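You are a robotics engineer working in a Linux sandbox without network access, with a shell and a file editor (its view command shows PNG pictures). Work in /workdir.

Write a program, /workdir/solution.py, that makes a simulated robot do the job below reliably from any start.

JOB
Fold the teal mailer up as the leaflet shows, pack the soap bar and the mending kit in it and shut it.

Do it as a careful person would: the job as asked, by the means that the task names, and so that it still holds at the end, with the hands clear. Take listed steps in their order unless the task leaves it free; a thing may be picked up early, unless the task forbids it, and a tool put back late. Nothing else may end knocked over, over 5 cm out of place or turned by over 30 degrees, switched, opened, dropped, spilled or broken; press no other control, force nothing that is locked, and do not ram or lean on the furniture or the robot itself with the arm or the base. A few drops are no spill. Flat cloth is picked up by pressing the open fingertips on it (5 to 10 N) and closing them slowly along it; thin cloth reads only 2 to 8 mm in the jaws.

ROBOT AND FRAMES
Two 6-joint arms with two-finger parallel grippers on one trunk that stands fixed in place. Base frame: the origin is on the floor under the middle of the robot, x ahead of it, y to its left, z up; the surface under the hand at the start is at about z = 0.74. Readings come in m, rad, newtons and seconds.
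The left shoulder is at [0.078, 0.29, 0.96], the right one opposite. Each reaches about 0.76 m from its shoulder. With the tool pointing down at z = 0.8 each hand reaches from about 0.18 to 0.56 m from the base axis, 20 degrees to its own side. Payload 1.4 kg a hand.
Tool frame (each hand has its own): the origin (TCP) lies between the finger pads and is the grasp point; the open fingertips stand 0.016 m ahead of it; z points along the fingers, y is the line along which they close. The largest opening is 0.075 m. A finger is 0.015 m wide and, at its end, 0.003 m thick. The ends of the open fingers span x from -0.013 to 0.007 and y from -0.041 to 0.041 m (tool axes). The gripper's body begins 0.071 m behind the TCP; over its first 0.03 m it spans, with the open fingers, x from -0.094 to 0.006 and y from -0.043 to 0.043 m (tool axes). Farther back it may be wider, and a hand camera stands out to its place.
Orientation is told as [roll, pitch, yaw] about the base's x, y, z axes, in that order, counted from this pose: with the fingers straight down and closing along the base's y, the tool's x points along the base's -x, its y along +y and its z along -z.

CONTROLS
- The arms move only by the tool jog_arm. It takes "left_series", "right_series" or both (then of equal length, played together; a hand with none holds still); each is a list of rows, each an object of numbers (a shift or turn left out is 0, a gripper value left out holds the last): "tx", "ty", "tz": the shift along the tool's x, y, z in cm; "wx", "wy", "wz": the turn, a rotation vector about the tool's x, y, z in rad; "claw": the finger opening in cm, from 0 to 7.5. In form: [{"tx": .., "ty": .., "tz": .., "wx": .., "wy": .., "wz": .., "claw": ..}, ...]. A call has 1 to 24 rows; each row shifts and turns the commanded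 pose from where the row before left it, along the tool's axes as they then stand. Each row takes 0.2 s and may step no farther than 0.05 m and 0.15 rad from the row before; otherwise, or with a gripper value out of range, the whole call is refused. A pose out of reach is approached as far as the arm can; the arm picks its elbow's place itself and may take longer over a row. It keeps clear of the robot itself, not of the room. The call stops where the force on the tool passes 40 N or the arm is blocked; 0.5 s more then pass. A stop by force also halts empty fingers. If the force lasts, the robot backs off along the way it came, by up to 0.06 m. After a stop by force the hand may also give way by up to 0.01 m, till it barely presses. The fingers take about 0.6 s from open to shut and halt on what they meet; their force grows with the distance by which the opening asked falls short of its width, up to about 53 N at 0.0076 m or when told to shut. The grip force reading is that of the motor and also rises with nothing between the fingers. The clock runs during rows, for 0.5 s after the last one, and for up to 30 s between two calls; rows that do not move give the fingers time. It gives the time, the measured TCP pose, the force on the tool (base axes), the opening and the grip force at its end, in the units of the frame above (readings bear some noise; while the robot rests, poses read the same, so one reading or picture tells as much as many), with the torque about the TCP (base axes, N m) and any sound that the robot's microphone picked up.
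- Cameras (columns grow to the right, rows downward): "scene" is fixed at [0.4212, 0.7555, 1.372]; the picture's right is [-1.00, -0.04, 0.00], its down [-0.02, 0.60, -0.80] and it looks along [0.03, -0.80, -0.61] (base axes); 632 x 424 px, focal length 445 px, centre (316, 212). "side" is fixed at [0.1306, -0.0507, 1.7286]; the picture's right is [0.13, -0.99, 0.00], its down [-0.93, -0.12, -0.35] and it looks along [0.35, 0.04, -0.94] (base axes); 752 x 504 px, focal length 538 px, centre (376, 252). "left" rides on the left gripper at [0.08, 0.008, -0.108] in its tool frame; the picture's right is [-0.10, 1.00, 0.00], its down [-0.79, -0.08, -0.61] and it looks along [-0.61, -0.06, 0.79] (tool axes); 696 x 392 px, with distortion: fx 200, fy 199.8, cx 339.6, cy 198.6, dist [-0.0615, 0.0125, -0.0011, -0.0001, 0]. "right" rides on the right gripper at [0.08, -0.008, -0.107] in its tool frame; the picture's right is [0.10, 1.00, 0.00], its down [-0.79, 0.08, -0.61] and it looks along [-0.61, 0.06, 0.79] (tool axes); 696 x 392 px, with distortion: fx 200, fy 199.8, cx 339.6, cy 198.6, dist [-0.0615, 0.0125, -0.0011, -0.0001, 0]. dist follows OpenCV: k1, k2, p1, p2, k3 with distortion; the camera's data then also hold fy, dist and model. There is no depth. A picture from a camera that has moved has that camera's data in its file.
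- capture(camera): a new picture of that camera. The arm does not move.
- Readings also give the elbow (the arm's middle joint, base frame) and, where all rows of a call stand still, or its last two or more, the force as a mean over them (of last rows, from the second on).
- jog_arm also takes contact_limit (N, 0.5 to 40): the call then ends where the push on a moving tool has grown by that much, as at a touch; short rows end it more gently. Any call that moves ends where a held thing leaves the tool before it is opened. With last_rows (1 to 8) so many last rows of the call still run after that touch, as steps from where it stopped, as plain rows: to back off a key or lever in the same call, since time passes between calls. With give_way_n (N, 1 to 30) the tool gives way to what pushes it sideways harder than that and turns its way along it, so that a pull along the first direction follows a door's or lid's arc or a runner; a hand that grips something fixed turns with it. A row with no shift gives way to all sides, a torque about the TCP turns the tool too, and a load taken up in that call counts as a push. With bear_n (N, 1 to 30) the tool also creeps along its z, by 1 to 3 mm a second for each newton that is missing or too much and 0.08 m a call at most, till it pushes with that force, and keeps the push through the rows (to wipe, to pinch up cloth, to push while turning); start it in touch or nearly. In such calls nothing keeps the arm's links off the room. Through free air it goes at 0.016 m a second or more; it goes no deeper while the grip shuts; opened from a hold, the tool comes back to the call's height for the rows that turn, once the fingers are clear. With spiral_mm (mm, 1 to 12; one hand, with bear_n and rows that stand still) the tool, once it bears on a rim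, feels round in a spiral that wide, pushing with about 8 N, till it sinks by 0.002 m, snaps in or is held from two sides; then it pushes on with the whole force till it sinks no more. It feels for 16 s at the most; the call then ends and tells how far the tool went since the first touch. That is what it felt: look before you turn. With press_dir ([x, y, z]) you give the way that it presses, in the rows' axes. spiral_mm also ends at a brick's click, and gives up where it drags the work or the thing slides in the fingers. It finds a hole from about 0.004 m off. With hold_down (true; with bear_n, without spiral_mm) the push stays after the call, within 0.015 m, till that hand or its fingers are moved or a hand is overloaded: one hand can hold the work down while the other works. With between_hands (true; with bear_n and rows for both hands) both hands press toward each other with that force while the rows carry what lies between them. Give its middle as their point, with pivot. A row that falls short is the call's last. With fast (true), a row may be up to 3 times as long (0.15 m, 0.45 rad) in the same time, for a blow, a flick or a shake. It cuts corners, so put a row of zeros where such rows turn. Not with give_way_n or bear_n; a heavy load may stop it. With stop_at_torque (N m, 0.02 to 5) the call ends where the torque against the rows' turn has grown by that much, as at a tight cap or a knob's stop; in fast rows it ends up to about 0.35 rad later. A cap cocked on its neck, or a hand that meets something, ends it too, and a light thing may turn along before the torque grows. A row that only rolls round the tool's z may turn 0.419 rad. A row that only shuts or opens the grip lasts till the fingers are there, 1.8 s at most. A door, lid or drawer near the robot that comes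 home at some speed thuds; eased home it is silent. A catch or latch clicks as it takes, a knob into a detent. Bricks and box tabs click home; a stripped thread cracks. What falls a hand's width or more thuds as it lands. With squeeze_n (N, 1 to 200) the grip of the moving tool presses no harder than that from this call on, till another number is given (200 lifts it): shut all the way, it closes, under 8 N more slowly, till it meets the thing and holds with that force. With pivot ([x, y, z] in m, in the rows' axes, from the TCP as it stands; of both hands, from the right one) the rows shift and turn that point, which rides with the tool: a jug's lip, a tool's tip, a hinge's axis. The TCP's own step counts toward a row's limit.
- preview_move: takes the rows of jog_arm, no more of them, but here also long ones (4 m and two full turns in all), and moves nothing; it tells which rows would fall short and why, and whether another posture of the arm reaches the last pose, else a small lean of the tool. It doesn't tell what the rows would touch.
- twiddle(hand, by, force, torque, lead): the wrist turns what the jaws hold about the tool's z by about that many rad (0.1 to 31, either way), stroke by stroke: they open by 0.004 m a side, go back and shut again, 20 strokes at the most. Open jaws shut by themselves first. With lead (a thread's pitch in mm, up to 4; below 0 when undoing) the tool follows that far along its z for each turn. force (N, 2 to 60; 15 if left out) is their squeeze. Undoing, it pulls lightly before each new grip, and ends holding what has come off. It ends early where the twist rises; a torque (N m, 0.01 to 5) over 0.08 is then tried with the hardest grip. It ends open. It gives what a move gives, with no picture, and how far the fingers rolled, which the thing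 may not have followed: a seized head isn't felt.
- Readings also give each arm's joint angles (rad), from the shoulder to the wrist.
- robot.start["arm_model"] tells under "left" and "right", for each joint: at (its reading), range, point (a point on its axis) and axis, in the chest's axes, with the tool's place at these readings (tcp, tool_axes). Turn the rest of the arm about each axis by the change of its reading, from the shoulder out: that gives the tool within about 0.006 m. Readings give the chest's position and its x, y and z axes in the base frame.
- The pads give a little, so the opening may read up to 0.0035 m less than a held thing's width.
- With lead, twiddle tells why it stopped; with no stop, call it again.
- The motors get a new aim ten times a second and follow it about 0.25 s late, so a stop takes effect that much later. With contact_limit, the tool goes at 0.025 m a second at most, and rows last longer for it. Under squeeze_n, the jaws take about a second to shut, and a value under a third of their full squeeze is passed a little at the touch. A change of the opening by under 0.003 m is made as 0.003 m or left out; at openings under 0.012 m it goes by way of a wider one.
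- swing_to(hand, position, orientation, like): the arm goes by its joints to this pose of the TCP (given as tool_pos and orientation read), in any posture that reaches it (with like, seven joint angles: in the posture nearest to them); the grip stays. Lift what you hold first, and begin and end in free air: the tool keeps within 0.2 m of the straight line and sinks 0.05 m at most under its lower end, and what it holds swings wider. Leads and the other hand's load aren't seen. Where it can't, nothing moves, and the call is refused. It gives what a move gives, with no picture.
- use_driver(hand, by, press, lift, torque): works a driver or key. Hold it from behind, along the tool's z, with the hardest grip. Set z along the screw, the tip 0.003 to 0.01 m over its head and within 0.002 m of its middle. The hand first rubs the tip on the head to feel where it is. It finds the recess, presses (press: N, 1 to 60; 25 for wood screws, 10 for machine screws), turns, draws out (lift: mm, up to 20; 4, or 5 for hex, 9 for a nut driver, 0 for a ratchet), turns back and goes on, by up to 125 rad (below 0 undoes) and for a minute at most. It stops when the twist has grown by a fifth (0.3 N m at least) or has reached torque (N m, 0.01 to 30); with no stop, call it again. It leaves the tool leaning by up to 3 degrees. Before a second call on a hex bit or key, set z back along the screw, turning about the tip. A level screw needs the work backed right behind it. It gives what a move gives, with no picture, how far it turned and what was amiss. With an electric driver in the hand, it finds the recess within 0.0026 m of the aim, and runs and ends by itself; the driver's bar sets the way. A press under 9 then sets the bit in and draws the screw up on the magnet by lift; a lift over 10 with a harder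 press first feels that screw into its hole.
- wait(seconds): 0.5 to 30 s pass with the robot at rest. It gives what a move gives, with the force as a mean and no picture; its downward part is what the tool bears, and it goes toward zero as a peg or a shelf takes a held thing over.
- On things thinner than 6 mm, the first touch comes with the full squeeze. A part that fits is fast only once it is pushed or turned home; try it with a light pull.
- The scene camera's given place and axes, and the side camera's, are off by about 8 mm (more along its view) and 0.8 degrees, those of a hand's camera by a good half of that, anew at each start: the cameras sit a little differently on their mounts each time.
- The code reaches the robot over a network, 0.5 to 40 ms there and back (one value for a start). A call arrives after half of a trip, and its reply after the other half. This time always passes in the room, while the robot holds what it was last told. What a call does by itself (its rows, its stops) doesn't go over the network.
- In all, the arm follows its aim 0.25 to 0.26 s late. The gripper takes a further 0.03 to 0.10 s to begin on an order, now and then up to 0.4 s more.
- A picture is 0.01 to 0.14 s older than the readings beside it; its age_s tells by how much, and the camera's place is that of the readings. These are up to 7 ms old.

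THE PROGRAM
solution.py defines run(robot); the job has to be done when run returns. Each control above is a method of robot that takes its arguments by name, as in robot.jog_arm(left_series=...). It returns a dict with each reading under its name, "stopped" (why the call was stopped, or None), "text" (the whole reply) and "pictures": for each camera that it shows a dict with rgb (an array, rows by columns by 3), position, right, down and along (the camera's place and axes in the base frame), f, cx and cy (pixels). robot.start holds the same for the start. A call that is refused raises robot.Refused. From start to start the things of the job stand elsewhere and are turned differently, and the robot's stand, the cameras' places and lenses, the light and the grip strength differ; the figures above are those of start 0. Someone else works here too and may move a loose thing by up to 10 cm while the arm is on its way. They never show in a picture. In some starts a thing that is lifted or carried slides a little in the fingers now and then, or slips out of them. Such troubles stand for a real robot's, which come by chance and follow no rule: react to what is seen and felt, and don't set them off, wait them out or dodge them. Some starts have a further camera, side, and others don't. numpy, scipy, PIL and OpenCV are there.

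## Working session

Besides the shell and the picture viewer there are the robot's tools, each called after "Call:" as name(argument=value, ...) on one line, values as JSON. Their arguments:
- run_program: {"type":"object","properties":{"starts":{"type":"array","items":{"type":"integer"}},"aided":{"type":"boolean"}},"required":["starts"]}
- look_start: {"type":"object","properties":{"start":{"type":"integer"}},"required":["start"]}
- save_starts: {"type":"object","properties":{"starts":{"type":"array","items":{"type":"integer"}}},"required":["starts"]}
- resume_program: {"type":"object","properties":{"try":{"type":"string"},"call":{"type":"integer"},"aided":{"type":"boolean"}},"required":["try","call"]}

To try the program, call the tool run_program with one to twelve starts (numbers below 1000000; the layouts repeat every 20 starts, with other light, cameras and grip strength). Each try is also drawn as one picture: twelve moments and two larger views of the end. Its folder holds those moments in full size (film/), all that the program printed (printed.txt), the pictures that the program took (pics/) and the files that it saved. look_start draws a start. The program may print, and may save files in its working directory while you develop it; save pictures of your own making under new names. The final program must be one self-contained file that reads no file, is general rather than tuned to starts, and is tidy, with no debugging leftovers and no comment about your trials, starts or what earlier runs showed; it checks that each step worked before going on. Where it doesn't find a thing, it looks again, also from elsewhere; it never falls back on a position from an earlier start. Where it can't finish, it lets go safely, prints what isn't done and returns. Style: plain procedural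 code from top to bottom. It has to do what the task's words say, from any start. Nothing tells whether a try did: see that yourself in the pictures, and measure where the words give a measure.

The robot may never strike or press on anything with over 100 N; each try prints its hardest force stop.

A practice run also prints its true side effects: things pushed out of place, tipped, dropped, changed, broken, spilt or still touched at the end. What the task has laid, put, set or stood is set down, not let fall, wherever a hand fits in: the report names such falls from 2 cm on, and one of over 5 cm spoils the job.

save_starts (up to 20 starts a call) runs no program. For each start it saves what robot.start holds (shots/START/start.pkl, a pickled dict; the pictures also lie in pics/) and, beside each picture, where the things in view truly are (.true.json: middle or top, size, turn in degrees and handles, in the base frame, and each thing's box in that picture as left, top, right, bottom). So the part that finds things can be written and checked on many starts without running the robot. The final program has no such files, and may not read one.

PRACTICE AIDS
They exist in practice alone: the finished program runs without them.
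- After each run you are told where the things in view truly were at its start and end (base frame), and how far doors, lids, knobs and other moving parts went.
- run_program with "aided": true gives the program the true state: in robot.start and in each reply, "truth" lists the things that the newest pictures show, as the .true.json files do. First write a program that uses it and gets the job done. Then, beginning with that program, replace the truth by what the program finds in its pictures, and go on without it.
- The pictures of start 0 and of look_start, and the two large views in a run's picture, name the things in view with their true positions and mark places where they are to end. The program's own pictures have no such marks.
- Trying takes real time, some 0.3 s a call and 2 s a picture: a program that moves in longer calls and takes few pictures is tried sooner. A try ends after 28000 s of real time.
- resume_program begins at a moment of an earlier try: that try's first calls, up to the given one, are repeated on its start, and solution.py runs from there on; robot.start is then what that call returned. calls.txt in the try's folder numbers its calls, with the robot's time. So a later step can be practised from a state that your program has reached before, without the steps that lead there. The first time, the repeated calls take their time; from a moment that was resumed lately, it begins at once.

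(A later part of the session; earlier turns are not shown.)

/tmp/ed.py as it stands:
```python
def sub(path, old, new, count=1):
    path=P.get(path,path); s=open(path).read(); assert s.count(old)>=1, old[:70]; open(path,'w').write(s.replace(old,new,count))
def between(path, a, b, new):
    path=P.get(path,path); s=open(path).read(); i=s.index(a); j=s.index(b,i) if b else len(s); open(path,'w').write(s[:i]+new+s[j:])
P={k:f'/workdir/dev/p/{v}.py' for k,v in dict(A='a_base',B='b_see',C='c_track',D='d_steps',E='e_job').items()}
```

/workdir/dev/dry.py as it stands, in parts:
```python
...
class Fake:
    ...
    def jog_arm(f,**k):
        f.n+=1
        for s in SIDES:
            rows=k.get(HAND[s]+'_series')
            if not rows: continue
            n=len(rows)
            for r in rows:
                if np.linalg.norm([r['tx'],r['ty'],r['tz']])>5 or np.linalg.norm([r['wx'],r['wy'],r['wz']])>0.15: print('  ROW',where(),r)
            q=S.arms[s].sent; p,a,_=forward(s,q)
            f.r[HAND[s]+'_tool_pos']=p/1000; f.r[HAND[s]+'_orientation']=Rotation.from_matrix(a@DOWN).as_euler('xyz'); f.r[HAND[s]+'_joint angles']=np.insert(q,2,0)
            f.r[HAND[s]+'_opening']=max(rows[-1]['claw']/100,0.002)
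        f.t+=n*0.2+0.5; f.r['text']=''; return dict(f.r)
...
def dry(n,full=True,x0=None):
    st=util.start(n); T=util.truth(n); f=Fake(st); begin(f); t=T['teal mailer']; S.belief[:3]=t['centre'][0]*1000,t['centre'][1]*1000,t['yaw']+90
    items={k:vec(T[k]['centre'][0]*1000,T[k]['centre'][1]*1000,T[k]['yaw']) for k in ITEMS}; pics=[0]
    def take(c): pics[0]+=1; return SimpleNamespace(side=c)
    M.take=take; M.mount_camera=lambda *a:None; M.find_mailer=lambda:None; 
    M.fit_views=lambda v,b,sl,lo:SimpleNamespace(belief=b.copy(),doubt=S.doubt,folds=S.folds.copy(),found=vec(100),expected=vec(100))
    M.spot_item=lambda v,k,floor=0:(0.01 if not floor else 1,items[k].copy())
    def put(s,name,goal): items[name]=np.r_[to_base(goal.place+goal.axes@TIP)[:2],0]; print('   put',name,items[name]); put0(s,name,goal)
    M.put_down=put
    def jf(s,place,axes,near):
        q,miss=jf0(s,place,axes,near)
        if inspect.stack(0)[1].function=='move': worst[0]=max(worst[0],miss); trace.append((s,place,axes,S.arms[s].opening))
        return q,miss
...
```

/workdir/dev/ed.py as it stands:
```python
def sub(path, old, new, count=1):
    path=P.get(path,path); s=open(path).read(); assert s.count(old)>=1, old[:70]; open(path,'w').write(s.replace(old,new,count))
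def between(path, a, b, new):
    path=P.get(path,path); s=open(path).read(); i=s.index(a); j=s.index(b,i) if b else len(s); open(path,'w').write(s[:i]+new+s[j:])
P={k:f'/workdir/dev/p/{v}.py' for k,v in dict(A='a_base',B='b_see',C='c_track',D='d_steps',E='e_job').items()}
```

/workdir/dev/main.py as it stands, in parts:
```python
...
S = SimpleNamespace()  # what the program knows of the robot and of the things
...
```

```bash
cd /workdir/dev; sed -i 's/q=S.arms\[s\].sent; p,a,_=forward(s,q)/q=S.arms[s].aim; p,a,_=forward(s,q)/' dry.py; sed -n '915,921p' main.py | cut -c1-150; python dry.py 0f 3 12 2>&1 | tail -60; wc -l main.py
```

```text
        return pose(here + (0, 0, height), rz(turn * share) @ axes, claw, down(push) + pull * unit(there - here), tip)

    move({s: [along(s, 0, 125 - contacts[s][0][2]), along(s, 0, 30)] for s in SIDES})
    glance(*SIDES)
    move({s: [along(s, 0), along(s, 0, push=force)] for s in SIDES}, speed=40, turn=0.3)
    move({s: [along(s, t, 0, force, 0.55 * force) for t in np.linspace(0, 1, 6)] for s in SIDES}, speed=60, turn=0.3)
    ends = {s: along(s, 1, 0, force, 0.55 * force) for s in SIDES}
sliding the mailer 129s 53 calls 31 pics
starting the front wall 166s 68 calls 34 pics
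   raise_front_wall:1061<run:1549  apart (16, 'g1/body')
   raise_front_wall:1064<run:1549  apart (14, 'g1/body')
raising the front wall 203s 80 calls 37 pics
turning the left ears in 243s 95 calls 40 pics
   roll_side:1184<run:1549  apart (28, 'body/g-1')
rolling the left side 314s 125 calls 44 pics
seating the left tabs 330s 131 calls 46 pics
turning the right ears in 371s 146 calls 49 pics
   roll_side:1184<run:1549  apart (28, 'g-1/body')
rolling the right side 442s 176 calls 53 pics
seating the right tabs 458s 182 calls 55 pics
sliding the mailer 472s 188 calls 59 pics
   put soap bar [404.  32.   0.]
packing the soap bar 494s 202 calls 66 pics
   put mending kit [404. -32.   0.]
packing the mending kit 515s 216 calls 73 pics
   fold_wing:1390<run:1549  apart (29, 'f-1/body')
folding the left wing 551s 229 calls 76 pics
   fold_wing:1390<run:1549  apart (29, 'body/f1')
folding the right wing 586s 242 calls 79 pics
   fold_tuck:1416<run:1549  apart (28, 'body/g1')
folding the tuck flap 623s 255 calls 82 pics
shutting the lid 660s 269 calls 85 pics
The mailer is folded, packed and shut.
start 3 [275.   7. -14.]
   put soap bar [402. 345.   0.]
   drag:917<run:1546  shelf -17
   drag:919<run:1546  shelf -33
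   drag:920<run:1546  shelf -33
   raise_back_wall:1028<run:1549  apart (24, 'cam/body')
   raise_back_wall:1028<run:1549  apart (25, 'cam/body')
   raise_front_wall:1061<run:1549  apart (16, 'g1/body')
   raise_front_wall:1064<run:1549  apart (14, 'g1/body')
   roll_side:1184<run:1549  apart (28, 'body/g-1')
   roll_side:1184<run:1549  apart (28, 'g-1/body')
   put soap bar [404.  32.   0.]
   put mending kit [404. -32.   0.]
   fold_wing:1390<run:1549  apart (29, 'f-1/body')
   fold_wing:1390<run:1549  apart (29, 'body/f1')
   fold_tuck:1416<run:1549  apart (28, 'body/g1')
The mailer is folded, packed and shut.
start 12 [472. -63.  14.]
   put soap bar [442. 345.   0.]
   drag:917<run:1546  shelf -17
   drag:919<run:1546  shelf -33
   drag:920<run:1546  shelf -33
   raise_back_wall:1028<run:1549  apart (24, 'cam/body')
   raise_back_wall:1028<run:1549  apart (25, 'cam/body')
   raise_front_wall:1061<run:1549  apart (16, 'g1/body')
   raise_front_wall:1064<run:1549  apart (14, 'g1/body')
   roll_side:1184<run:1549  apart (28, 'body/g-1')
   roll_side:1184<run:1549  apart (28, 'g-1/body')
   put soap bar [404.  32.   0.]
   put mending kit [404. -32.   0.]
   fold_wing:1390<run:1549  apart (29, 'f-1/body')
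   fold_wing:1390<run:1549  apart (29, 'body/f1')
   fold_tuck:1416<run:1549  apart (28, 'body/g1')
The mailer is folded, packed and shut.
1553 main.py
```

```bash
cd /workdir/dev; cat > /tmp/a.py <<'E'
import sys; sys.path.insert(0,'/workdir/dev')
import dry, main as M, numpy as np
d0=M.drag_contact
def dc(s,t):
    r=d0(s,t); print('contact',s,t,r[0],M.S.belief[:3],M.S.flat_x); return r
M.drag_contact=dc
dry.dry(0,False)
E
python /tmp/a.py | head -12
```

```text
start 0 [369. -19. -10.]
   put soap bar [449. 345.   0.]
contact 1 -0.0 [160.  65.   3.] [0. 0. 0.] 372.0
contact -1 -0.0 [160. -65.   3.] [0. 0. 0.] 372.0
   drag:917<run:1546  shelf -17
   drag:919<run:1546  shelf -33
   drag:920<run:1546  shelf -33
   raise_back_wall:1028<run:1549  apart (24, 'cam/body')
   raise_back_wall:1028<run:1549  apart (25, 'cam/body')
contact 1 -0.0 [  0. 118.   3.] [372.   0.   0.] 372.0
contact -1 -0.0 [   0. -118.    3.] [372.   0.   0.] 372.0
   raise_front_wall:1061<run:1549  apart (16, 'g1/body')
```

```bash
cd /workdir/dev; python - <<'E'
from ed import *
sub('/workdir/dev/dry.py',"M.find_mailer=lambda:None;","place=S.belief[:3].copy(); M.find_mailer=lambda:S.belief.__setitem__(slice(0,3),place);")
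E
python dry.py $(seq 0 19) 2>&1 | grep -v "apart (\(1[4-9]\|2\)\|put \|is folded" | head -60; cd ..; python -c "import sys; sys.path.insert(0,'dev'); import wrap"
```

```text
start 0 [369. -19. -10.]
start 1 [387. 164. -29.]
start 2 [ 393. -157.   12.]
start 3 [275.   7. -14.]
start 4 [276.  15. -16.]
start 5 [294. -78.   6.]
start 6 [340.  63. -14.]
start 7 [306.  33.  10.]
start 8 [351.  50.  21.]
start 9 [331.  98.  24.]
start 10 [400.  -9.  62.]
start 11 [310.  70. -13.]
start 12 [472. -63.  14.]
start 13 [320.  27.  22.]
start 14 [403. -73.  34.]
start 15 [348.  -6. -34.]
start 16 [457.  -6.  34.]
start 17 [466. 157.  -6.]
start 18 [420.  -8.  25.]
start 19 [467.  99.  10.]
```

Call:
run_program(starts=[1,2,3,5,10,12,15,17], aided=true)

```text
start 1: the program ran to its end; ended at 512 s after 297 calls; force stops 1, the hardest at 40 N; side effects: none; picture: runs/084_start1/film.png
truly, at the start (base frame, m): teal mailer middle [0.387, 0.164, 0.741], turned -119.0 degrees; soap bar middle [0.389, 0.405, 0.749], turned -18.0 degrees; teal mailer inside top [0.391, 0.162, 0.743], turned -119.0 degrees; mending kit middle [0.44, -0.246, 0.749], turned 104.0 degrees; teal mailer left front ear middle [0.365, 0.3, 0.741], turned to -0.0 degrees (shut 90.0, open 0.0); teal mailer front wall middle [0.312, 0.205, 0.741], turned to 0.0 degrees (shut 90.0, open 0.0); teal mailer left outer wall middle [0.445, 0.269, 0.741], turned to -0.0 degrees (shut 90.0, open 0.0); teal mailer left wall top middle [0.461, 0.3, 0.741], turned to 0.0 degrees (shut 90.0, open 0.0); teal mailer left inner wall middle [0.478, 0.33, 0.741], turned to 0.0 degrees (shut 90.0, open 0.0); teal mailer right front ear middle [0.261, 0.109, 0.741], turned to -0.0 degrees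 (shut 90.0, open 0.0); teal mailer left back ear middle [0.513, 0.219, 0.741], turned to 0.0 degrees (shut 90.0, open 0.0); teal mailer back wall middle [0.462, 0.123, 0.741], turned to -0.0 degrees (shut 90.0, open 0.0); teal mailer right outer wall middle [0.33, 0.058, 0.741], turned to -0.0 degrees (shut 90.0, open 0.0); teal mailer right wall top middle [0.313, 0.028, 0.741], turned to 0.0 degrees (shut 90.0, open 0.0); teal mailer right back ear middle [0.409, 0.028, 0.741], turned to 0.0 degrees (shut 90.0, open 0.0); teal mailer right inner wall middle [0.297, -0.002, 0.741], turned to 0.0 degrees (shut 90.0, open 0.0)
truly, at the end (base frame, m): teal mailer middle [0.403, -0.146, 0.741], turned -3.0 degrees; soap bar middle [0.389, 0.405, 0.749], turned -18.0 degrees; teal mailer inside top [0.404, -0.142, 0.743], turned -3.0 degrees; mending kit middle [0.439, -0.332, 0.749], turned -178.0 degrees; teal mailer right front ear middle [0.502, -0.225, 0.769], turned to -37.9 degrees (shut 90.0, open 0.0); teal mailer left lid wing middle [0.31, -0.066, 0.856], turned to 22.6 degrees (shut 90.0, open 0.0); teal mailer right inner wall middle [0.591, -0.157, 0.752], turned to 4.6 degrees (shut 90.0, open 0.0); teal mailer right wall top middle [0.558, -0.155, 0.742], turned to 12.7 degrees (shut 90.0, open 0.0); teal mailer right outer wall middle [0.523, -0.153, 0.742], turned to 0.0 degrees (shut 90.0, open 0.0); teal mailer front wall middle [0.4, -0.205, 0.772], turned to 80.8 degrees (shut 90.0, open 0.0); teal mailer tuck flap middle [0.41, -0.031, 0.925], turned to -1.0 degrees (shut 90.0, open 0.0); teal mailer right lid wing middle [0.508, -0.07, 0.852], turned to 0.1 degrees (shut 90.0, open 0.0); teal mailer lid middle [0.408, -0.064, 0.852], turned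 to -19.2 degrees (shut 90.0, open 0.0); teal mailer right back ear middle [0.512, -0.082, 0.77], turned to -35.1 degrees (shut 90.0, open 0.0); teal mailer left back ear middle [0.321, -0.108, 0.774], turned to 90.4 degrees (shut 90.0, open 0.0); teal mailer left inner wall middle [0.217, -0.134, 0.761], turned to 8.4 degrees (shut 90.0, open 0.0)
truly, parts that move: teal mailer left front ear turns from 90 (shut) to 0 (open) degrees: -0 at the start, -77.9 to 167.8 on the way, 87 at the end; teal mailer front wall turns from 90 (shut) to 0 (open) degrees: 0 at the start, 0 to 161.5 on the way, 80.8 at the end; teal mailer left outer wall turns from 90 (shut) to 0 (open) degrees: -0 at the start, -0 to 13.4 on the way, 5.9 at the end; teal mailer left wall top turns from 90 (shut) to 0 (open) degrees: 0 at the start, 0 to 8.4 on the way, 6.9 at the end; teal mailer left inner wall turns from 90 (shut) to 0 (open) degrees: 0 at the start, 0 to 9.9 on the way, 8.4 at the end; teal mailer right front ear turns from 90 (shut) to 0 (open) degrees: -0 at the start, -77.9 to 7.7 on the way, -37.9 at the end; teal mailer left back ear turns from 90 (shut) to 0 (open) degrees: 0 at the start, -76.2 to 172 on the way, 90.4 at the end; teal mailer back wall turns from 90 (shut) to 0 (open) degrees: -0 at the start, -0.5 to 161.4 on the way, 84.6 at the end
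Trouble with rolling the left side: a move was cut short (stopped in row 6 (right hand): the force on the tool passed its limit at 40 N (the readings are from after the stop); the commanded pose is now the measured one).
Trouble with sliding the mailer: the mailer is not as it was.
Trouble with sliding the mailer: the mailer is not as it was.
Trouble with sliding the mailer: the mailer is not as it was.
Trouble with sliding the mailer: a pose is out of the right arm's reach.
Trouble with sliding the mailer: a pose is out of the right arm's reach.
Trouble with sliding the mailer: a pose is out of the right arm's reach.
Trouble with sliding the mailer: a pose is out of the right arm's reach.
Trouble with sliding the mailer: a pose is out of the right arm's reach.
Trouble with sliding the mailer: a pose is out of the right arm's reach.
Stopped: rolling the left side does not succeed. Not done: rolling the left side, seating the left tabs, turning the right ears in, rolling the right side, seating the right tabs, packing the soap bar, packing the mending kit, folding the left wing, folding the right wing, folding the tuck flap, shutting the lid.

start 2: the program ran to its end; ended at 314 s after 180 calls; force stops 0; side effects: none; picture: runs/084_start2/film.png
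truly, at the start (base frame, m): teal mailer middle [0.393, -0.157, 0.741], turned -78.0 degrees; soap bar middle [0.365, 0.246, 0.749], turned 29.0 degrees; teal mailer inside top [0.397, -0.156, 0.743], turned -78.0 degrees; mending kit middle [0.381, -0.439, 0.749], turned 48.0 degrees; teal mailer left front ear middle [0.288, -0.069, 0.741], turned to -0.0 degrees (shut 90.0, open 0.0); teal mailer left inner wall middle [0.353, 0.028, 0.741], turned to 0.0 degrees (shut 90.0, open 0.0); teal mailer left wall top middle [0.36, -0.006, 0.741], turned to 0.0 degrees (shut 90.0, open 0.0); teal mailer left outer wall middle [0.368, -0.04, 0.741], turned to -0.0 degrees (shut 90.0, open 0.0); teal mailer front wall middle [0.31, -0.175, 0.741], turned to 0.0 degrees (shut 90.0, open 0.0); teal mailer left back ear middle [0.452, -0.033, 0.741], turned to 0.0 degrees (shut 90.0, open 0.0); teal mailer back wall middle [0.477, -0.139, 0.741], turned to -0.0 degrees (shut 90.0, open 0.0); teal mailer left lid wing middle [0.538, -0.023, 0.741], turned to 0.0 degrees (shut 90.0, open 0.0); teal mailer right front ear middle [0.334, -0.281, 0.741], turned to -0.0 degrees (shut 90.0, open 0.0); teal mailer right outer wall middle [0.418, -0.274, 0.741], turned to -0.0 degrees (shut 90.0, open 0.0); teal mailer lid middle [0.559, -0.121, 0.741], turned to -0.0 degrees (shut 90.0, open 0.0); teal mailer right inner wall middle [0.433, -0.342, 0.741], turned to 0.0 degrees (shut 90.0, open 0.0)
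truly, at the end (base frame, m): teal mailer middle [0.422, 0.005, 0.741], turned -90.0 degrees; soap bar middle [0.374, 0.347, 0.749], turned 1.0 degrees; teal mailer inside top [0.426, 0.005, 0.743], turned -90.0 degrees; mending kit middle [0.381, -0.439, 0.749], turned 48.0 degrees; teal mailer left lid wing middle [0.491, 0.103, 0.857], turned to 21.6 degrees (shut 90.0, open 0.0); teal mailer lid middle [0.498, 0.004, 0.853], turned to -17.9 degrees (shut 90.0, open 0.0); teal mailer tuck flap middle [0.527, 0.004, 0.928], turned to -0.9 degrees (shut 90.0, open 0.0); teal mailer left back ear middle [0.454, 0.089, 0.773], turned to 90.3 degrees (shut 90.0, open 0.0); teal mailer right lid wing middle [0.497, -0.096, 0.854], turned to 0.3 degrees (shut 90.0, open 0.0); teal mailer back wall middle [0.477, 0.004, 0.773], turned to 86.9 degrees (shut 90.0, open 0.0); teal mailer right inner wall middle [0.42, -0.183, 0.753], turned to 5.3 degrees (shut 90.0, open 0.0); teal mailer right wall top middle [0.42, -0.15, 0.743], turned to 12.9 degrees (shut 90.0, open 0.0); teal mailer right front ear middle [0.347, -0.098, 0.769], turned to -38.8 degrees (shut 90.0, open 0.0); teal mailer right outer wall middle [0.421, -0.115, 0.742], turned to 0.2 degrees (shut 90.0, open 0.0); teal mailer right back ear middle [0.491, -0.099, 0.771], turned to -39.2 degrees (shut 90.0, open 0.0); teal mailer left front ear middle [0.387, 0.091, 0.775], turned to 87.0 degrees (shut 90.0, open 0.0)
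truly, parts that move: teal mailer left front ear turns from 90 (shut) to 0 (open) degrees: -0 at the start, -78.3 to 167 on the way, 87 at the end; teal mailer left inner wall turns from 90 (shut) to 0 (open) degrees: 0 at the start, 0 to 11.6 on the way, 11 at the end; teal mailer left wall top turns from 90 (shut) to 0 (open) degrees: 0 at the start, -0.2 to 8.4 on the way, 7.7 at the end; teal mailer left outer wall turns from 90 (shut) to 0 (open) degrees: -0 at the start, -0.2 to 2.8 on the way, 0.3 at the end; teal mailer front wall turns from 90 (shut) to 0 (open) degrees: 0 at the start, 0 to 161.6 on the way, 80.7 at the end; teal mailer left back ear turns from 90 (shut) to 0 (open) degrees: 0 at the start, -77.8 to 172 on the way, 90.3 at the end; teal mailer back wall turns from 90 (shut) to 0 (open) degrees: -0 at the start, -0.4 to 161.7 on the way, 86.9 at the end; teal mailer left lid wing turns from 90 (shut) to 0 (open) degrees: 0 at the start, 0 to 45.6 on the way, 21.6 at the end
Trouble with rolling the left side: a pose is out of the left arm's reach.
Stopped: the mailer is not to be seen. Not done: rolling the left side, seating the left tabs, turning the right ears in, rolling the right side, seating the right tabs, packing the soap bar, packing the mending kit, folding the left wing, folding the right wing, folding the tuck flap, shutting the lid.

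start 3: the program ran to its end; ended at 302 s after 170 calls; force stops 0; side effects: mailer lid is still touched; picture: runs/084_start3/film.png
truly, at the start (base frame, m): teal mailer middle [0.275, 0.007, 0.741], turned -104.0 degrees; soap bar middle [0.402, 0.251, 0.749], turned -63.0 degrees; teal mailer inside top [0.279, 0.006, 0.743], turned -104.0 degrees; mending kit middle [0.37, -0.348, 0.749], turned 110.0 degrees; teal mailer left outer wall middle [0.303, 0.123, 0.741], turned to -0.0 degrees (shut 90.0, open 0.0); teal mailer left wall top middle [0.311, 0.157, 0.741], turned to 0.0 degrees (shut 90.0, open 0.0); teal mailer left back ear middle [0.382, 0.092, 0.741], turned to 0.0 degrees (shut 90.0, open 0.0); teal mailer left inner wall middle [0.319, 0.19, 0.741], turned to 0.0 degrees (shut 90.0, open 0.0); teal mailer left front ear middle [0.219, 0.132, 0.741], turned to -0.0 degrees (shut 90.0, open 0.0); teal mailer right wall top middle [0.238, -0.144, 0.741], turned to 0.0 degrees (shut 90.0, open 0.0); teal mailer right back ear middle [0.331, -0.119, 0.741], turned to 0.0 degrees (shut 90.0, open 0.0); teal mailer right inner wall middle [0.23, -0.177, 0.741], turned to 0.0 degrees (shut 90.0, open 0.0); teal mailer right outer wall middle [0.247, -0.11, 0.741], turned to -0.0 degrees (shut 90.0, open 0.0); teal mailer back wall middle [0.358, -0.014, 0.741], turned to -0.0 degrees (shut 90.0, open 0.0); teal mailer front wall middle [0.192, 0.027, 0.741], turned to 0.0 degrees (shut 90.0, open 0.0); teal mailer left lid wing middle [0.463, 0.064, 0.741], turned to 0.0 degrees (shut 90.0, open 0.0)
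truly, at the end (base frame, m): teal mailer middle [0.422, 0.001, 0.741], turned -92.0 degrees; soap bar middle [0.398, 0.34, 0.749], turned 1.0 degrees; teal mailer inside top [0.426, 0.001, 0.743], turned -92.0 degrees; mending kit middle [0.37, -0.348, 0.749], turned 110.0 degrees; teal mailer left lid wing middle [0.494, 0.097, 0.856], turned to 21.5 degrees (shut 90.0, open 0.0); teal mailer lid middle [0.499, -0.001, 0.853], turned to -19.3 degrees (shut 90.0, open 0.0); teal mailer tuck flap middle [0.529, -0.003, 0.927], turned to -0.2 degrees (shut 90.0, open 0.0); teal mailer right lid wing middle [0.495, -0.102, 0.853], turned to 0.2 degrees (shut 90.0, open 0.0); teal mailer left back ear middle [0.457, 0.085, 0.773], turned to 90.5 degrees (shut 90.0, open 0.0); teal mailer right inner wall middle [0.416, -0.186, 0.753], turned to 3.7 degrees (shut 90.0, open 0.0); teal mailer back wall middle [0.478, -0.001, 0.773], turned to 87.3 degrees (shut 90.0, open 0.0); teal mailer right wall top middle [0.417, -0.154, 0.742], turned to 14.0 degrees (shut 90.0, open 0.0); teal mailer right back ear middle [0.487, -0.106, 0.771], turned to -33.0 degrees (shut 90.0, open 0.0); teal mailer right outer wall middle [0.418, -0.119, 0.742], turned to 0.0 degrees (shut 90.0, open 0.0); teal mailer right front ear middle [0.345, -0.1, 0.769], turned to -38.4 degrees (shut 90.0, open 0.0); teal mailer left front ear middle [0.39, 0.088, 0.775], turned to 87.4 degrees (shut 90.0, open 0.0)
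truly, parts that move: teal mailer left outer wall turns from 90 (shut) to 0 (open) degrees: -0 at the start, -0.2 to 2.2 on the way, 0.1 at the end; teal mailer left wall top turns from 90 (shut) to 0 (open) degrees: 0 at the start, 0 to 9.3 on the way, 8.7 at the end; teal mailer left back ear turns from 90 (shut) to 0 (open) degrees: 0 at the start, -73.3 to 172 on the way, 90.5 at the end; teal mailer left inner wall turns from 90 (shut) to 0 (open) degrees: 0 at the start, 0 to 9.6 on the way, 9.1 at the end; teal mailer left front ear turns from 90 (shut) to 0 (open) degrees: -0 at the start, -77.7 to 167.6 on the way, 87.4 at the end; teal mailer right wall top turns from 90 (shut) to 0 (open) degrees: 0 at the start, 0 to 31.6 on the way, 14 at the end; teal mailer right back ear turns from 90 (shut) to 0 (open) degrees: 0 at the start, -75.7 to 0.2 on the way, -33 at the end; teal mailer right inner wall turns from 90 (shut) to 0 (open) degrees: 0 at the start, 0 to 14.1 on the way, 3.7 at the end
Trouble with rolling the left side: a pose is out of the left arm's reach.
Stopped: the mailer is not to be seen. Not done: rolling the left side, seating the left tabs, turning the right ears in, rolling the right side, seating the right tabs, packing the soap bar, packing the mending kit, folding the left wing, folding the right wing, folding the tuck flap, shutting the lid.

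start 5: the program ran to its end; ended at 673 s after 358 calls; force stops 0; side effects: none; picture: runs/084_start5/film.png
truly, at the start (base frame, m): teal mailer middle [0.294, -0.078, 0.741], turned -84.0 degrees; soap bar middle [0.379, 0.27, 0.749], turned -45.0 degrees; teal mailer inside top [0.298, -0.077, 0.743], turned -84.0 degrees; mending kit middle [0.303, -0.382, 0.749], turned -108.0 degrees; teal mailer left outer wall middle [0.282, 0.042, 0.741], turned to -0.0 degrees (shut 90.0, open 0.0); teal mailer left wall top middle [0.278, 0.077, 0.741], turned to 0.0 degrees (shut 90.0, open 0.0); teal mailer left front ear middle [0.199, 0.022, 0.741], turned to -0.0 degrees (shut 90.0, open 0.0); teal mailer left inner wall middle [0.275, 0.111, 0.741], turned to 0.0 degrees (shut 90.0, open 0.0); teal mailer left back ear middle [0.367, 0.039, 0.741], turned to 0.0 degrees (shut 90.0, open 0.0); teal mailer front wall middle [0.209, -0.086, 0.741], turned to 0.0 degrees (shut 90.0, open 0.0); teal mailer back wall middle [0.379, -0.069, 0.741], turned to -0.0 degrees (shut 90.0, open 0.0); teal mailer right wall top middle [0.309, -0.232, 0.741], turned to 0.0 degrees (shut 90.0, open 0.0); teal mailer right inner wall middle [0.313, -0.266, 0.741], turned to 0.0 degrees (shut 90.0, open 0.0); teal mailer right outer wall middle [0.306, -0.197, 0.741], turned to -0.0 degrees (shut 90.0, open 0.0); teal mailer left lid wing middle [0.452, 0.039, 0.741], turned to 0.0 degrees (shut 90.0, open 0.0); teal mailer right front ear middle [0.221, -0.194, 0.741], turned to -0.0 degrees (shut 90.0, open 0.0)
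truly, at the end (base frame, m): teal mailer middle [0.444, 0.027, 0.741], turned -93.0 degrees; soap bar middle [0.381, 0.345, 0.749], turned 2.0 degrees; teal mailer inside top [0.448, 0.027, 0.743], turned -93.0 degrees; mending kit middle [0.303, -0.382, 0.749], turned -108.0 degrees; teal mailer right wall top middle [0.438, -0.1, 0.794], turned to 49.1 degrees (shut 90.0, open 0.0); teal mailer right inner wall middle [0.44, -0.069, 0.805], turned to 65.3 degrees (shut 90.0, open 0.0); teal mailer left wall top middle [0.451, 0.163, 0.786], turned to 52.4 degrees (shut 90.0, open 0.0); teal mailer left inner wall middle [0.45, 0.134, 0.801], turned to 65.0 degrees (shut 90.0, open 0.0); teal mailer right lid wing middle [0.52, -0.077, 0.852], turned to 0.2 degrees (shut 90.0, open 0.0); teal mailer right outer wall middle [0.439, -0.081, 0.766], turned to 51.8 degrees (shut 90.0, open 0.0); teal mailer left front ear middle [0.416, 0.116, 0.773], turned to 82.6 degrees (shut 90.0, open 0.0); teal mailer right front ear middle [0.408, -0.057, 0.773], turned to 88.9 degrees (shut 90.0, open 0.0); teal mailer left outer wall middle [0.45, 0.139, 0.762], turned to 40.2 degrees (shut 90.0, open 0.0); teal mailer left lid wing middle [0.524, 0.122, 0.855], turned to 17.6 degrees (shut 90.0, open 0.0); teal mailer right back ear middle [0.473, -0.061, 0.774], turned to 87.1 degrees (shut 90.0, open 0.0); teal mailer left back ear middle [0.482, 0.111, 0.774], turned to 87.7 degrees (shut 90.0, open 0.0)
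truly, parts that move: teal mailer left outer wall turns from 90 (shut) to 0 (open) degrees: -0 at the start, -0.2 to 90.4 on the way, 40.2 at the end; teal mailer left wall top turns from 90 (shut) to 0 (open) degrees: 0 at the start, 0 to 98.7 on the way, 52.4 at the end; teal mailer left front ear turns from 90 (shut) to 0 (open) degrees: -0 at the start, -78.4 to 167.7 on the way, 82.6 at the end; teal mailer left inner wall turns from 90 (shut) to 0 (open) degrees: 0 at the start, 0 to 109.6 on the way, 65 at the end; teal mailer left back ear turns from 90 (shut) to 0 (open) degrees: 0 at the start, -77.7 to 172 on the way, 87.7 at the end; teal mailer front wall turns from 90 (shut) to 0 (open) degrees: 0 at the start, 0 to 161.6 on the way, 86.3 at the end; teal mailer back wall turns from 90 (shut) to 0 (open) degrees: -0 at the start, -2.8 to 161.4 on the way, 84.7 at the end; teal mailer right wall top turns from 90 (shut) to 0 (open) degrees: 0 at the start, 0 to 96.2 on the way, 49.1 at the end
Trouble with rolling the right side: the mailer is not as it was.
Trouble with rolling the right side: the mailer is not as it was.
Stopped: rolling the right side does not succeed. Not done: rolling the right side, seating the right tabs, packing the soap bar, packing the mending kit, folding the left wing, folding the right wing, folding the tuck flap, shutting the lid.

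start 10: the program ran to its end; ended at 770 s after 410 calls; force stops 0; side effects: none; picture: runs/084_start10/film.png
truly, at the start (base frame, m): teal mailer middle [0.4, -0.009, 0.741], turned -28.0 degrees; soap bar middle [0.391, 0.327, 0.749], turned -91.0 degrees; teal mailer inside top [0.402, -0.005, 0.743], turned -28.0 degrees; mending kit middle [0.493, -0.361, 0.749], turned -144.0 degrees; teal mailer left back ear middle [0.343, 0.116, 0.741], turned to 0.0 degrees (shut 90.0, open 0.0); teal mailer left wall top middle [0.263, 0.063, 0.741], turned to -0.0 degrees (shut 90.0, open 0.0); teal mailer left inner wall middle [0.233, 0.078, 0.741], turned to -0.0 degrees (shut 90.0, open 0.0); teal mailer left lid wing middle [0.39, 0.188, 0.741], turned to 0.0 degrees (shut 90.0, open 0.0); teal mailer left outer wall middle [0.294, 0.047, 0.741], turned to -0.0 degrees (shut 90.0, open 0.0); teal mailer back wall middle [0.44, 0.067, 0.741], turned to -0.0 degrees (shut 90.0, open 0.0); teal mailer lid middle [0.479, 0.141, 0.741], turned to -0.0 degrees (shut 90.0, open 0.0); teal mailer left front ear middle [0.265, -0.033, 0.741], turned to -0.0 degrees (shut 90.0, open 0.0); teal mailer tuck flap middle [0.516, 0.212, 0.741], turned to -0.0 degrees (shut 90.0, open 0.0); teal mailer front wall middle [0.361, -0.084, 0.741], turned to 0.0 degrees (shut 90.0, open 0.0); teal mailer right back ear middle [0.536, 0.015, 0.741], turned to 0.0 degrees (shut 90.0, open 0.0); teal mailer right lid wing middle [0.568, 0.095, 0.741], turned to 0.0 degrees (shut 90.0, open 0.0)
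truly, at the end (base frame, m): teal mailer middle [0.433, 0.016, 0.741], turned -91.0 degrees; soap bar middle [0.386, 0.341, 0.749], turned 179.0 degrees; teal mailer inside top [0.437, 0.016, 0.743], turned -91.0 degrees; mending kit middle [0.493, -0.361, 0.749], turned -144.0 degrees; teal mailer right wall top middle [0.43, -0.113, 0.793], turned to 48.0 degrees (shut 90.0, open 0.0); teal mailer right inner wall middle [0.431, -0.083, 0.805], turned to 64.9 degrees (shut 90.0, open 0.0); teal mailer left wall top middle [0.437, 0.153, 0.786], turned to 51.9 degrees (shut 90.0, open 0.0); teal mailer left inner wall middle [0.436, 0.124, 0.801], turned to 64.5 degrees (shut 90.0, open 0.0); teal mailer right lid wing middle [0.511, -0.086, 0.852], turned to 0.3 degrees (shut 90.0, open 0.0); teal mailer left lid wing middle [0.509, 0.113, 0.856], turned to 20.7 degrees (shut 90.0, open 0.0); teal mailer right outer wall middle [0.43, -0.093, 0.765], turned to 48.9 degrees (shut 90.0, open 0.0); teal mailer right front ear middle [0.399, -0.07, 0.773], turned to 83.4 degrees (shut 90.0, open 0.0); teal mailer left front ear middle [0.403, 0.103, 0.773], turned to 87.6 degrees (shut 90.0, open 0.0); teal mailer left outer wall middle [0.436, 0.129, 0.762], turned to 40.1 degrees (shut 90.0, open 0.0); teal mailer right back ear middle [0.464, -0.07, 0.773], turned to 88.6 degrees (shut 90.0, open 0.0); teal mailer left back ear middle [0.468, 0.103, 0.773], turned to 84.8 degrees (shut 90.0, open 0.0)
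truly, parts that move: teal mailer left back ear turns from 90 (shut) to 0 (open) degrees: 0 at the start, -77.3 to 172 on the way, 84.8 at the end; teal mailer left wall top turns from 90 (shut) to 0 (open) degrees: -0 at the start, -0 to 98 on the way, 51.9 at the end; teal mailer left inner wall turns from 90 (shut) to 0 (open) degrees: -0 at the start, -0 to 109.8 on the way, 64.5 at the end; teal mailer left lid wing turns from 90 (shut) to 0 (open) degrees: 0 at the start, 0 to 45.4 on the way, 20.7 at the end; teal mailer left outer wall turns from 90 (shut) to 0 (open) degrees: -0 at the start, -0.2 to 90.4 on the way, 40.1 at the end; teal mailer back wall turns from 90 (shut) to 0 (open) degrees: -0 at the start, -0.4 to 161.4 on the way, 85.6 at the end; teal mailer lid turns from 90 (shut) to 0 (open) degrees: -0 at the start, -46.4 to 5.5 on the way, -20.3 at the end; teal mailer left front ear turns from 90 (shut) to 0 (open) degrees: -0 at the start, -76 to 167.8 on the way, 87.6 at the end
Trouble with rolling the right side: the mailer is not as it was.
Stopped: rolling the right side does not succeed. Not done: rolling the right side, seating the right tabs, packing the soap bar, packing the mending kit, folding the left wing, folding the right wing, folding the tuck flap, shutting the lid.

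start 12: the program ran to its end; ended at 716 s after 384 calls; force stops 0; side effects: none; picture: runs/084_start12/film.png
truly, at the start (base frame, m): teal mailer middle [0.472, -0.063, 0.741], turned -76.0 degrees; soap bar middle [0.442, 0.32, 0.749], turned -138.0 degrees; teal mailer inside top [0.476, -0.062, 0.743], turned -76.0 degrees; mending kit middle [0.466, -0.373, 0.749], turned -140.0 degrees; teal mailer front wall middle [0.389, -0.085, 0.741], turned to 0.0 degrees (shut 90.0, open 0.0); teal mailer right front ear middle [0.417, -0.19, 0.741], turned to -0.0 degrees (shut 90.0, open 0.0); teal mailer left front ear middle [0.363, 0.021, 0.741], turned to -0.0 degrees (shut 90.0, open 0.0); teal mailer right outer wall middle [0.502, -0.179, 0.741], turned to -0.0 degrees (shut 90.0, open 0.0); teal mailer right wall top middle [0.51, -0.213, 0.741], turned to 0.0 degrees (shut 90.0, open 0.0); teal mailer right inner wall middle [0.519, -0.246, 0.741], turned to 0.0 degrees (shut 90.0, open 0.0); teal mailer left outer wall middle [0.442, 0.053, 0.741], turned to -0.0 degrees (shut 90.0, open 0.0); teal mailer left wall top middle [0.433, 0.087, 0.741], turned to 0.0 degrees (shut 90.0, open 0.0); teal mailer back wall middle [0.555, -0.042, 0.741], turned to -0.0 degrees (shut 90.0, open 0.0); teal mailer right back ear middle [0.58, -0.147, 0.741], turned to 0.0 degrees (shut 90.0, open 0.0); teal mailer left inner wall middle [0.424, 0.12, 0.741], turned to 0.0 degrees (shut 90.0, open 0.0); teal mailer left back ear middle [0.526, 0.063, 0.741], turned to 0.0 degrees (shut 90.0, open 0.0)
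truly, at the end (base frame, m): teal mailer middle [0.421, -0.006, 0.741], turned -89.0 degrees; soap bar middle [0.439, 0.331, 0.749], turned 179.0 degrees; teal mailer inside top [0.425, -0.006, 0.743], turned -89.0 degrees; mending kit middle [0.466, -0.373, 0.749], turned -140.0 degrees; teal mailer left wall top middle [0.419, 0.123, 0.792], turned to 51.8 degrees (shut 90.0, open 0.0); teal mailer left inner wall middle [0.419, 0.093, 0.803], turned to 64.8 degrees (shut 90.0, open 0.0); teal mailer left lid wing middle [0.493, 0.093, 0.855], turned to 19.7 degrees (shut 90.0, open 0.0); teal mailer right front ear middle [0.351, -0.111, 0.77], turned to -38.4 degrees (shut 90.0, open 0.0); teal mailer left outer wall middle [0.419, 0.103, 0.765], turned to 48.2 degrees (shut 90.0, open 0.0); teal mailer right inner wall middle [0.423, -0.194, 0.753], turned to 12.7 degrees (shut 90.0, open 0.0); teal mailer left front ear middle [0.387, 0.08, 0.773], turned to 85.9 degrees (shut 90.0, open 0.0); teal mailer right lid wing middle [0.503, -0.106, 0.852], turned to 0.4 degrees (shut 90.0, open 0.0); teal mailer right wall top middle [0.423, -0.161, 0.742], turned to 6.4 degrees (shut 90.0, open 0.0); teal mailer left back ear middle [0.453, 0.082, 0.774], turned to 83.1 degrees (shut 90.0, open 0.0); teal mailer right outer wall middle [0.422, -0.126, 0.742], turned to 0.1 degrees (shut 90.0, open 0.0); teal mailer right back ear middle [0.493, -0.109, 0.77], turned to -38.3 degrees (shut 90.0, open 0.0)
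truly, parts that move: teal mailer front wall turns from 90 (shut) to 0 (open) degrees: 0 at the start, 0 to 161.4 on the way, 85.6 at the end; teal mailer right front ear turns from 90 (shut) to 0 (open) degrees: -0 at the start, -77.3 to 5.5 on the way, -38.4 at the end; teal mailer left front ear turns from 90 (shut) to 0 (open) degrees: -0 at the start, -77.3 to 165 on the way, 85.9 at the end; teal mailer right outer wall turns from 90 (shut) to 0 (open) degrees: -0 at the start, -0 to 7.1 on the way, 0.1 at the end; teal mailer right wall top turns from 90 (shut) to 0 (open) degrees: 0 at the start, 0 to 16.7 on the way, 6.4 at the end; teal mailer right inner wall turns from 90 (shut) to 0 (open) degrees: 0 at the start, 0 to 27.6 on the way, 12.7 at the end; teal mailer left outer wall turns from 90 (shut) to 0 (open) degrees: -0 at the start, -0.8 to 90.5 on the way, 48.2 at the end; teal mailer left wall top turns from 90 (shut) to 0 (open) degrees: 0 at the start, 0 to 95.3 on the way, 51.8 at the end
Trouble with raising the back wall: a pose is out of the left arm's reach.
Trouble with raising the back wall: a pose is out of the left arm's reach.
Stopped: rolling the left side does not succeed. Not done: rolling the left side, seating the left tabs, turning the right ears in, rolling the right side, seating the right tabs, packing the soap bar, packing the mending kit, folding the left wing, folding the right wing, folding the tuck flap, shutting the lid.

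start 15: the program ran to its end; ended at 353 s after 225 calls; force stops 0; side effects: none; picture: runs/084_start15/film.png
truly, at the start (base frame, m): teal mailer middle [0.348, -0.006, 0.741], turned -124.0 degrees; soap bar middle [0.431, 0.367, 0.749], turned 149.0 degrees; teal mailer inside top [0.351, -0.009, 0.743], turned -124.0 degrees; mending kit middle [0.425, -0.328, 0.749], turned 140.0 degrees; teal mailer left front ear middle [0.34, 0.131, 0.741], turned to -0.0 degrees (shut 90.0, open 0.0); teal mailer left wall top middle [0.435, 0.121, 0.741], turned to 0.0 degrees (shut 90.0, open 0.0); teal mailer left outer wall middle [0.416, 0.093, 0.741], turned to -0.0 degrees (shut 90.0, open 0.0); teal mailer left inner wall middle [0.455, 0.15, 0.741], turned to 0.0 degrees (shut 90.0, open 0.0); teal mailer right wall top middle [0.26, -0.134, 0.741], turned to 0.0 degrees (shut 90.0, open 0.0); teal mailer right outer wall middle [0.28, -0.105, 0.741], turned to -0.0 degrees (shut 90.0, open 0.0); teal mailer right back ear middle [0.355, -0.144, 0.741], turned to 0.0 degrees (shut 90.0, open 0.0); teal mailer right inner wall middle [0.241, -0.162, 0.741], turned to 0.0 degrees (shut 90.0, open 0.0); teal mailer front wall middle [0.277, 0.042, 0.741], turned to 0.0 degrees (shut 90.0, open 0.0); teal mailer right front ear middle [0.217, -0.048, 0.741], turned to -0.0 degrees (shut 90.0, open 0.0); teal mailer right lid wing middle [0.431, -0.185, 0.741], turned to 0.0 degrees (shut 90.0, open 0.0); teal mailer left back ear middle [0.479, 0.036, 0.741], turned to 0.0 degrees (shut 90.0, open 0.0)
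truly, at the end (base frame, m): teal mailer middle [0.377, -0.013, 0.748], turned -102.0 degrees; soap bar middle [0.431, 0.367, 0.749], turned 149.0 degrees; teal mailer inside top [0.381, -0.014, 0.749], turned -102.0 degrees; mending kit middle [0.425, -0.328, 0.749], turned 140.0 degrees; teal mailer right inner wall middle [0.34, -0.197, 0.76], turned to 10.3 degrees (shut 90.0, open 0.0); teal mailer right wall top middle [0.345, -0.165, 0.75], turned to 8.7 degrees (shut 90.0, open 0.0); teal mailer left front ear middle [0.318, 0.111, 0.76], turned to 0.2 degrees (shut 90.0, open 0.0); teal mailer right outer wall middle [0.352, -0.13, 0.749], turned to 0.5 degrees (shut 90.0, open 0.0); teal mailer left inner wall middle [0.418, 0.17, 0.759], turned to 7.6 degrees (shut 90.0, open 0.0); teal mailer left wall top middle [0.409, 0.138, 0.749], turned to 9.3 degrees (shut 90.0, open 0.0); teal mailer right front ear middle [0.273, -0.102, 0.76], turned to 1.3 degrees (shut 90.0, open 0.0); teal mailer left outer wall middle [0.402, 0.104, 0.749], turned to 0.0 degrees (shut 90.0, open 0.0); teal mailer right back ear middle [0.436, -0.137, 0.742], turned to 0.2 degrees (shut 90.0, open 0.0); teal mailer front wall middle [0.295, 0.005, 0.76], turned to 1.2 degrees (shut 90.0, open 0.0); teal mailer left back ear middle [0.482, 0.076, 0.742], turned to 0.1 degrees (shut 90.0, open 0.0); teal mailer right lid wing middle [0.522, -0.146, 0.742], turned to 0.6 degrees (shut 90.0, open 0.0)
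truly, parts that move: teal mailer left front ear turns from 90 (shut) to 0 (open) degrees: -0 at the start, -0 to 0.2 on the way, 0.2 at the end; teal mailer left wall top turns from 90 (shut) to 0 (open) degrees: 0 at the start, 0 to 10.1 on the way, 9.3 at the end; teal mailer left outer wall turns from 90 (shut) to 0 (open) degrees: -0 at the start, -0.9 to 0.4 on the way, 0 at the end; teal mailer left inner wall turns from 90 (shut) to 0 (open) degrees: 0 at the start, 0 to 8.2 on the way, 7.6 at the end; teal mailer right wall top turns from 90 (shut) to 0 (open) degrees: 0 at the start, 0 to 20.9 on the way, 8.7 at the end; teal mailer right outer wall turns from 90 (shut) to 0 (open) degrees: -0 at the start, -0 to 6.1 on the way, 0.5 at the end; teal mailer right back ear turns from 90 (shut) to 0 (open) degrees: 0 at the start, 0 to 0.2 on the way, 0.2 at the end; teal mailer right inner wall turns from 90 (shut) to 0 (open) degrees: 0 at the start, 0 to 24 on the way, 10.3 at the end
Trouble with raising the back wall: a pose is out of the left arm's reach.
Trouble with raising the back wall: a pose is out of the left arm's reach.
Trouble with raising the back wall: a pose is out of the left arm's reach.
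Trouble with raising the back wall: a pose is out of the left arm's reach.
Trouble with raising the back wall: a pose is out of the left arm's reach.
Stopped: raising the back wall does not succeed. Not done: raising the back wall, starting the front wall, raising the front wall, turning the left ears in, rolling the left side, seating the left tabs, turning the right ears in, rolling the right side, seating the right tabs, packing the soap bar, packing the mending kit, folding the left wing, folding the right wing, folding the tuck flap, shutting the lid.

start 17: the program ran to its end; ended at 342 s after 239 calls; force stops 0; side effects: none; picture: runs/084_start17/film.png
truly, at the start (base frame, m): teal mailer middle [0.466, 0.157, 0.741], turned -96.0 degrees; soap bar middle [0.395, 0.374, 0.749], turned -94.0 degrees; teal mailer inside top [0.47, 0.156, 0.743], turned -96.0 degrees; mending kit middle [0.498, -0.25, 0.749], turned -16.0 degrees; teal mailer left front ear middle [0.395, 0.274, 0.741], turned to -0.0 degrees (shut 90.0, open 0.0); teal mailer front wall middle [0.381, 0.166, 0.741], turned to 0.0 degrees (shut 90.0, open 0.0); teal mailer left outer wall middle [0.479, 0.276, 0.741], turned to -0.0 degrees (shut 90.0, open 0.0); striped t-shirt middle [0.518, -0.66, 0.772], its own corners (two of the hem, then the upper outer ends) [[0.439, -0.665, 0.741], [0.511, -0.656, 0.741], [0.568, -0.759, 0.741], [0.464, -0.584, 0.741]], the middle of its top edge [0.602, -0.683, 0.745], 20% lying open; teal mailer left wall top middle [0.483, 0.311, 0.741], turned to 0.0 degrees (shut 90.0, open 0.0); teal mailer right front ear middle [0.37, 0.058, 0.741], turned to -0.0 degrees (shut 90.0, open 0.0); teal mailer left inner wall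 middle [0.487, 0.345, 0.741], turned to 0.0 degrees (shut 90.0, open 0.0); teal mailer right outer wall middle [0.453, 0.037, 0.741], turned to -0.0 degrees (shut 90.0, open 0.0); teal mailer left back ear middle [0.562, 0.255, 0.741], turned to 0.0 degrees (shut 90.0, open 0.0); teal mailer back wall middle [0.551, 0.147, 0.741], turned to -0.0 degrees (shut 90.0, open 0.0); teal mailer right wall top middle [0.449, 0.003, 0.741], turned to 0.0 degrees (shut 90.0, open 0.0); teal mailer right inner wall middle [0.445, -0.031, 0.741], turned to 0.0 degrees (shut 90.0, open 0.0)
truly, at the end (base frame, m): teal mailer middle [0.428, 0.009, 0.747], turned -93.0 degrees; soap bar middle [0.395, 0.374, 0.749], turned -94.0 degrees; teal mailer inside top [0.432, 0.009, 0.748], turned -93.0 degrees; mending kit middle [0.479, -0.334, 0.749], turned 2.0 degrees; teal mailer right inner wall middle [0.421, -0.178, 0.758], turned to 9.5 degrees (shut 90.0, open 0.0); teal mailer left inner wall middle [0.437, 0.197, 0.756], turned to 3.9 degrees (shut 90.0, open 0.0); teal mailer right wall top middle [0.421, -0.146, 0.747], turned to 9.3 degrees (shut 90.0, open 0.0); teal mailer left wall top middle [0.435, 0.164, 0.748], turned to 10.5 degrees (shut 90.0, open 0.0); teal mailer right outer wall middle [0.423, -0.111, 0.747], turned to -0.0 degrees (shut 90.0, open 0.0); teal mailer left front ear middle [0.349, 0.121, 0.756], turned to 0.8 degrees (shut 90.0, open 0.0); teal mailer left outer wall middle [0.433, 0.129, 0.747], turned to 0.0 degrees (shut 90.0, open 0.0); teal mailer right front ear middle [0.34, -0.096, 0.756], turned to 1.0 degrees (shut 90.0, open 0.0); teal mailer right back ear middle [0.507, -0.103, 0.742], turned to 0.3 degrees (shut 90.0, open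 0.0); teal mailer left back ear middle [0.517, 0.114, 0.742], turned to 1.2 degrees (shut 90.0, open 0.0); teal mailer front wall middle [0.343, 0.013, 0.756], turned to 0.8 degrees (shut 90.0, open 0.0); teal mailer right lid wing middle [0.593, -0.099, 0.742], turned to 0.2 degrees (shut 90.0, open 0.0)
truly, parts that move: teal mailer left front ear turns from 90 (shut) to 0 (open) degrees: -0 at the start, -0 to 0.8 on the way, 0.8 at the end; teal mailer front wall turns from 90 (shut) to 0 (open) degrees: 0 at the start, 0 to 7.6 on the way, 0.8 at the end; teal mailer left outer wall turns from 90 (shut) to 0 (open) degrees: -0 at the start, -0.8 to 1.4 on the way, 0 at the end; teal mailer left wall top turns from 90 (shut) to 0 (open) degrees: 0 at the start, 0 to 12.3 on the way, 10.5 at the end; teal mailer right front ear turns from 90 (shut) to 0 (open) degrees: -0 at the start, -0 to 4.6 on the way, 1 at the end; teal mailer left inner wall turns from 90 (shut) to 0 (open) degrees: 0 at the start, 0 to 5.1 on the way, 3.9 at the end; teal mailer right outer wall turns from 90 (shut) to 0 (open) degrees: -0 at the start, -0.3 to 6 on the way, -0 at the end; teal mailer left back ear turns from 90 (shut) to 0 (open) degrees: 0 at the start, 0 to 1.7 on the way, 1.2 at the end
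Trouble with raising the back wall: a pose is out of the left arm's reach.
Trouble with sliding the mailer: the mailer is not as it was.
Trouble with raising the back wall: a pose is out of the left arm's reach.
Trouble with raising the back wall: a pose is out of the left arm's reach.
Trouble with raising the back wall: the mailer is not as it was.
Trouble with raising the back wall: a pose is out of the left arm's reach.
Stopped: raising the back wall does not succeed. Not done: raising the back wall, starting the front wall, raising the front wall, turning the left ears in, rolling the left side, seating the left tabs, turning the right ears in, rolling the right side, seating the right tabs, packing the soap bar, packing the mending kit, folding the left wing, folding the right wing, folding the tuck flap, shutting the lid.
```

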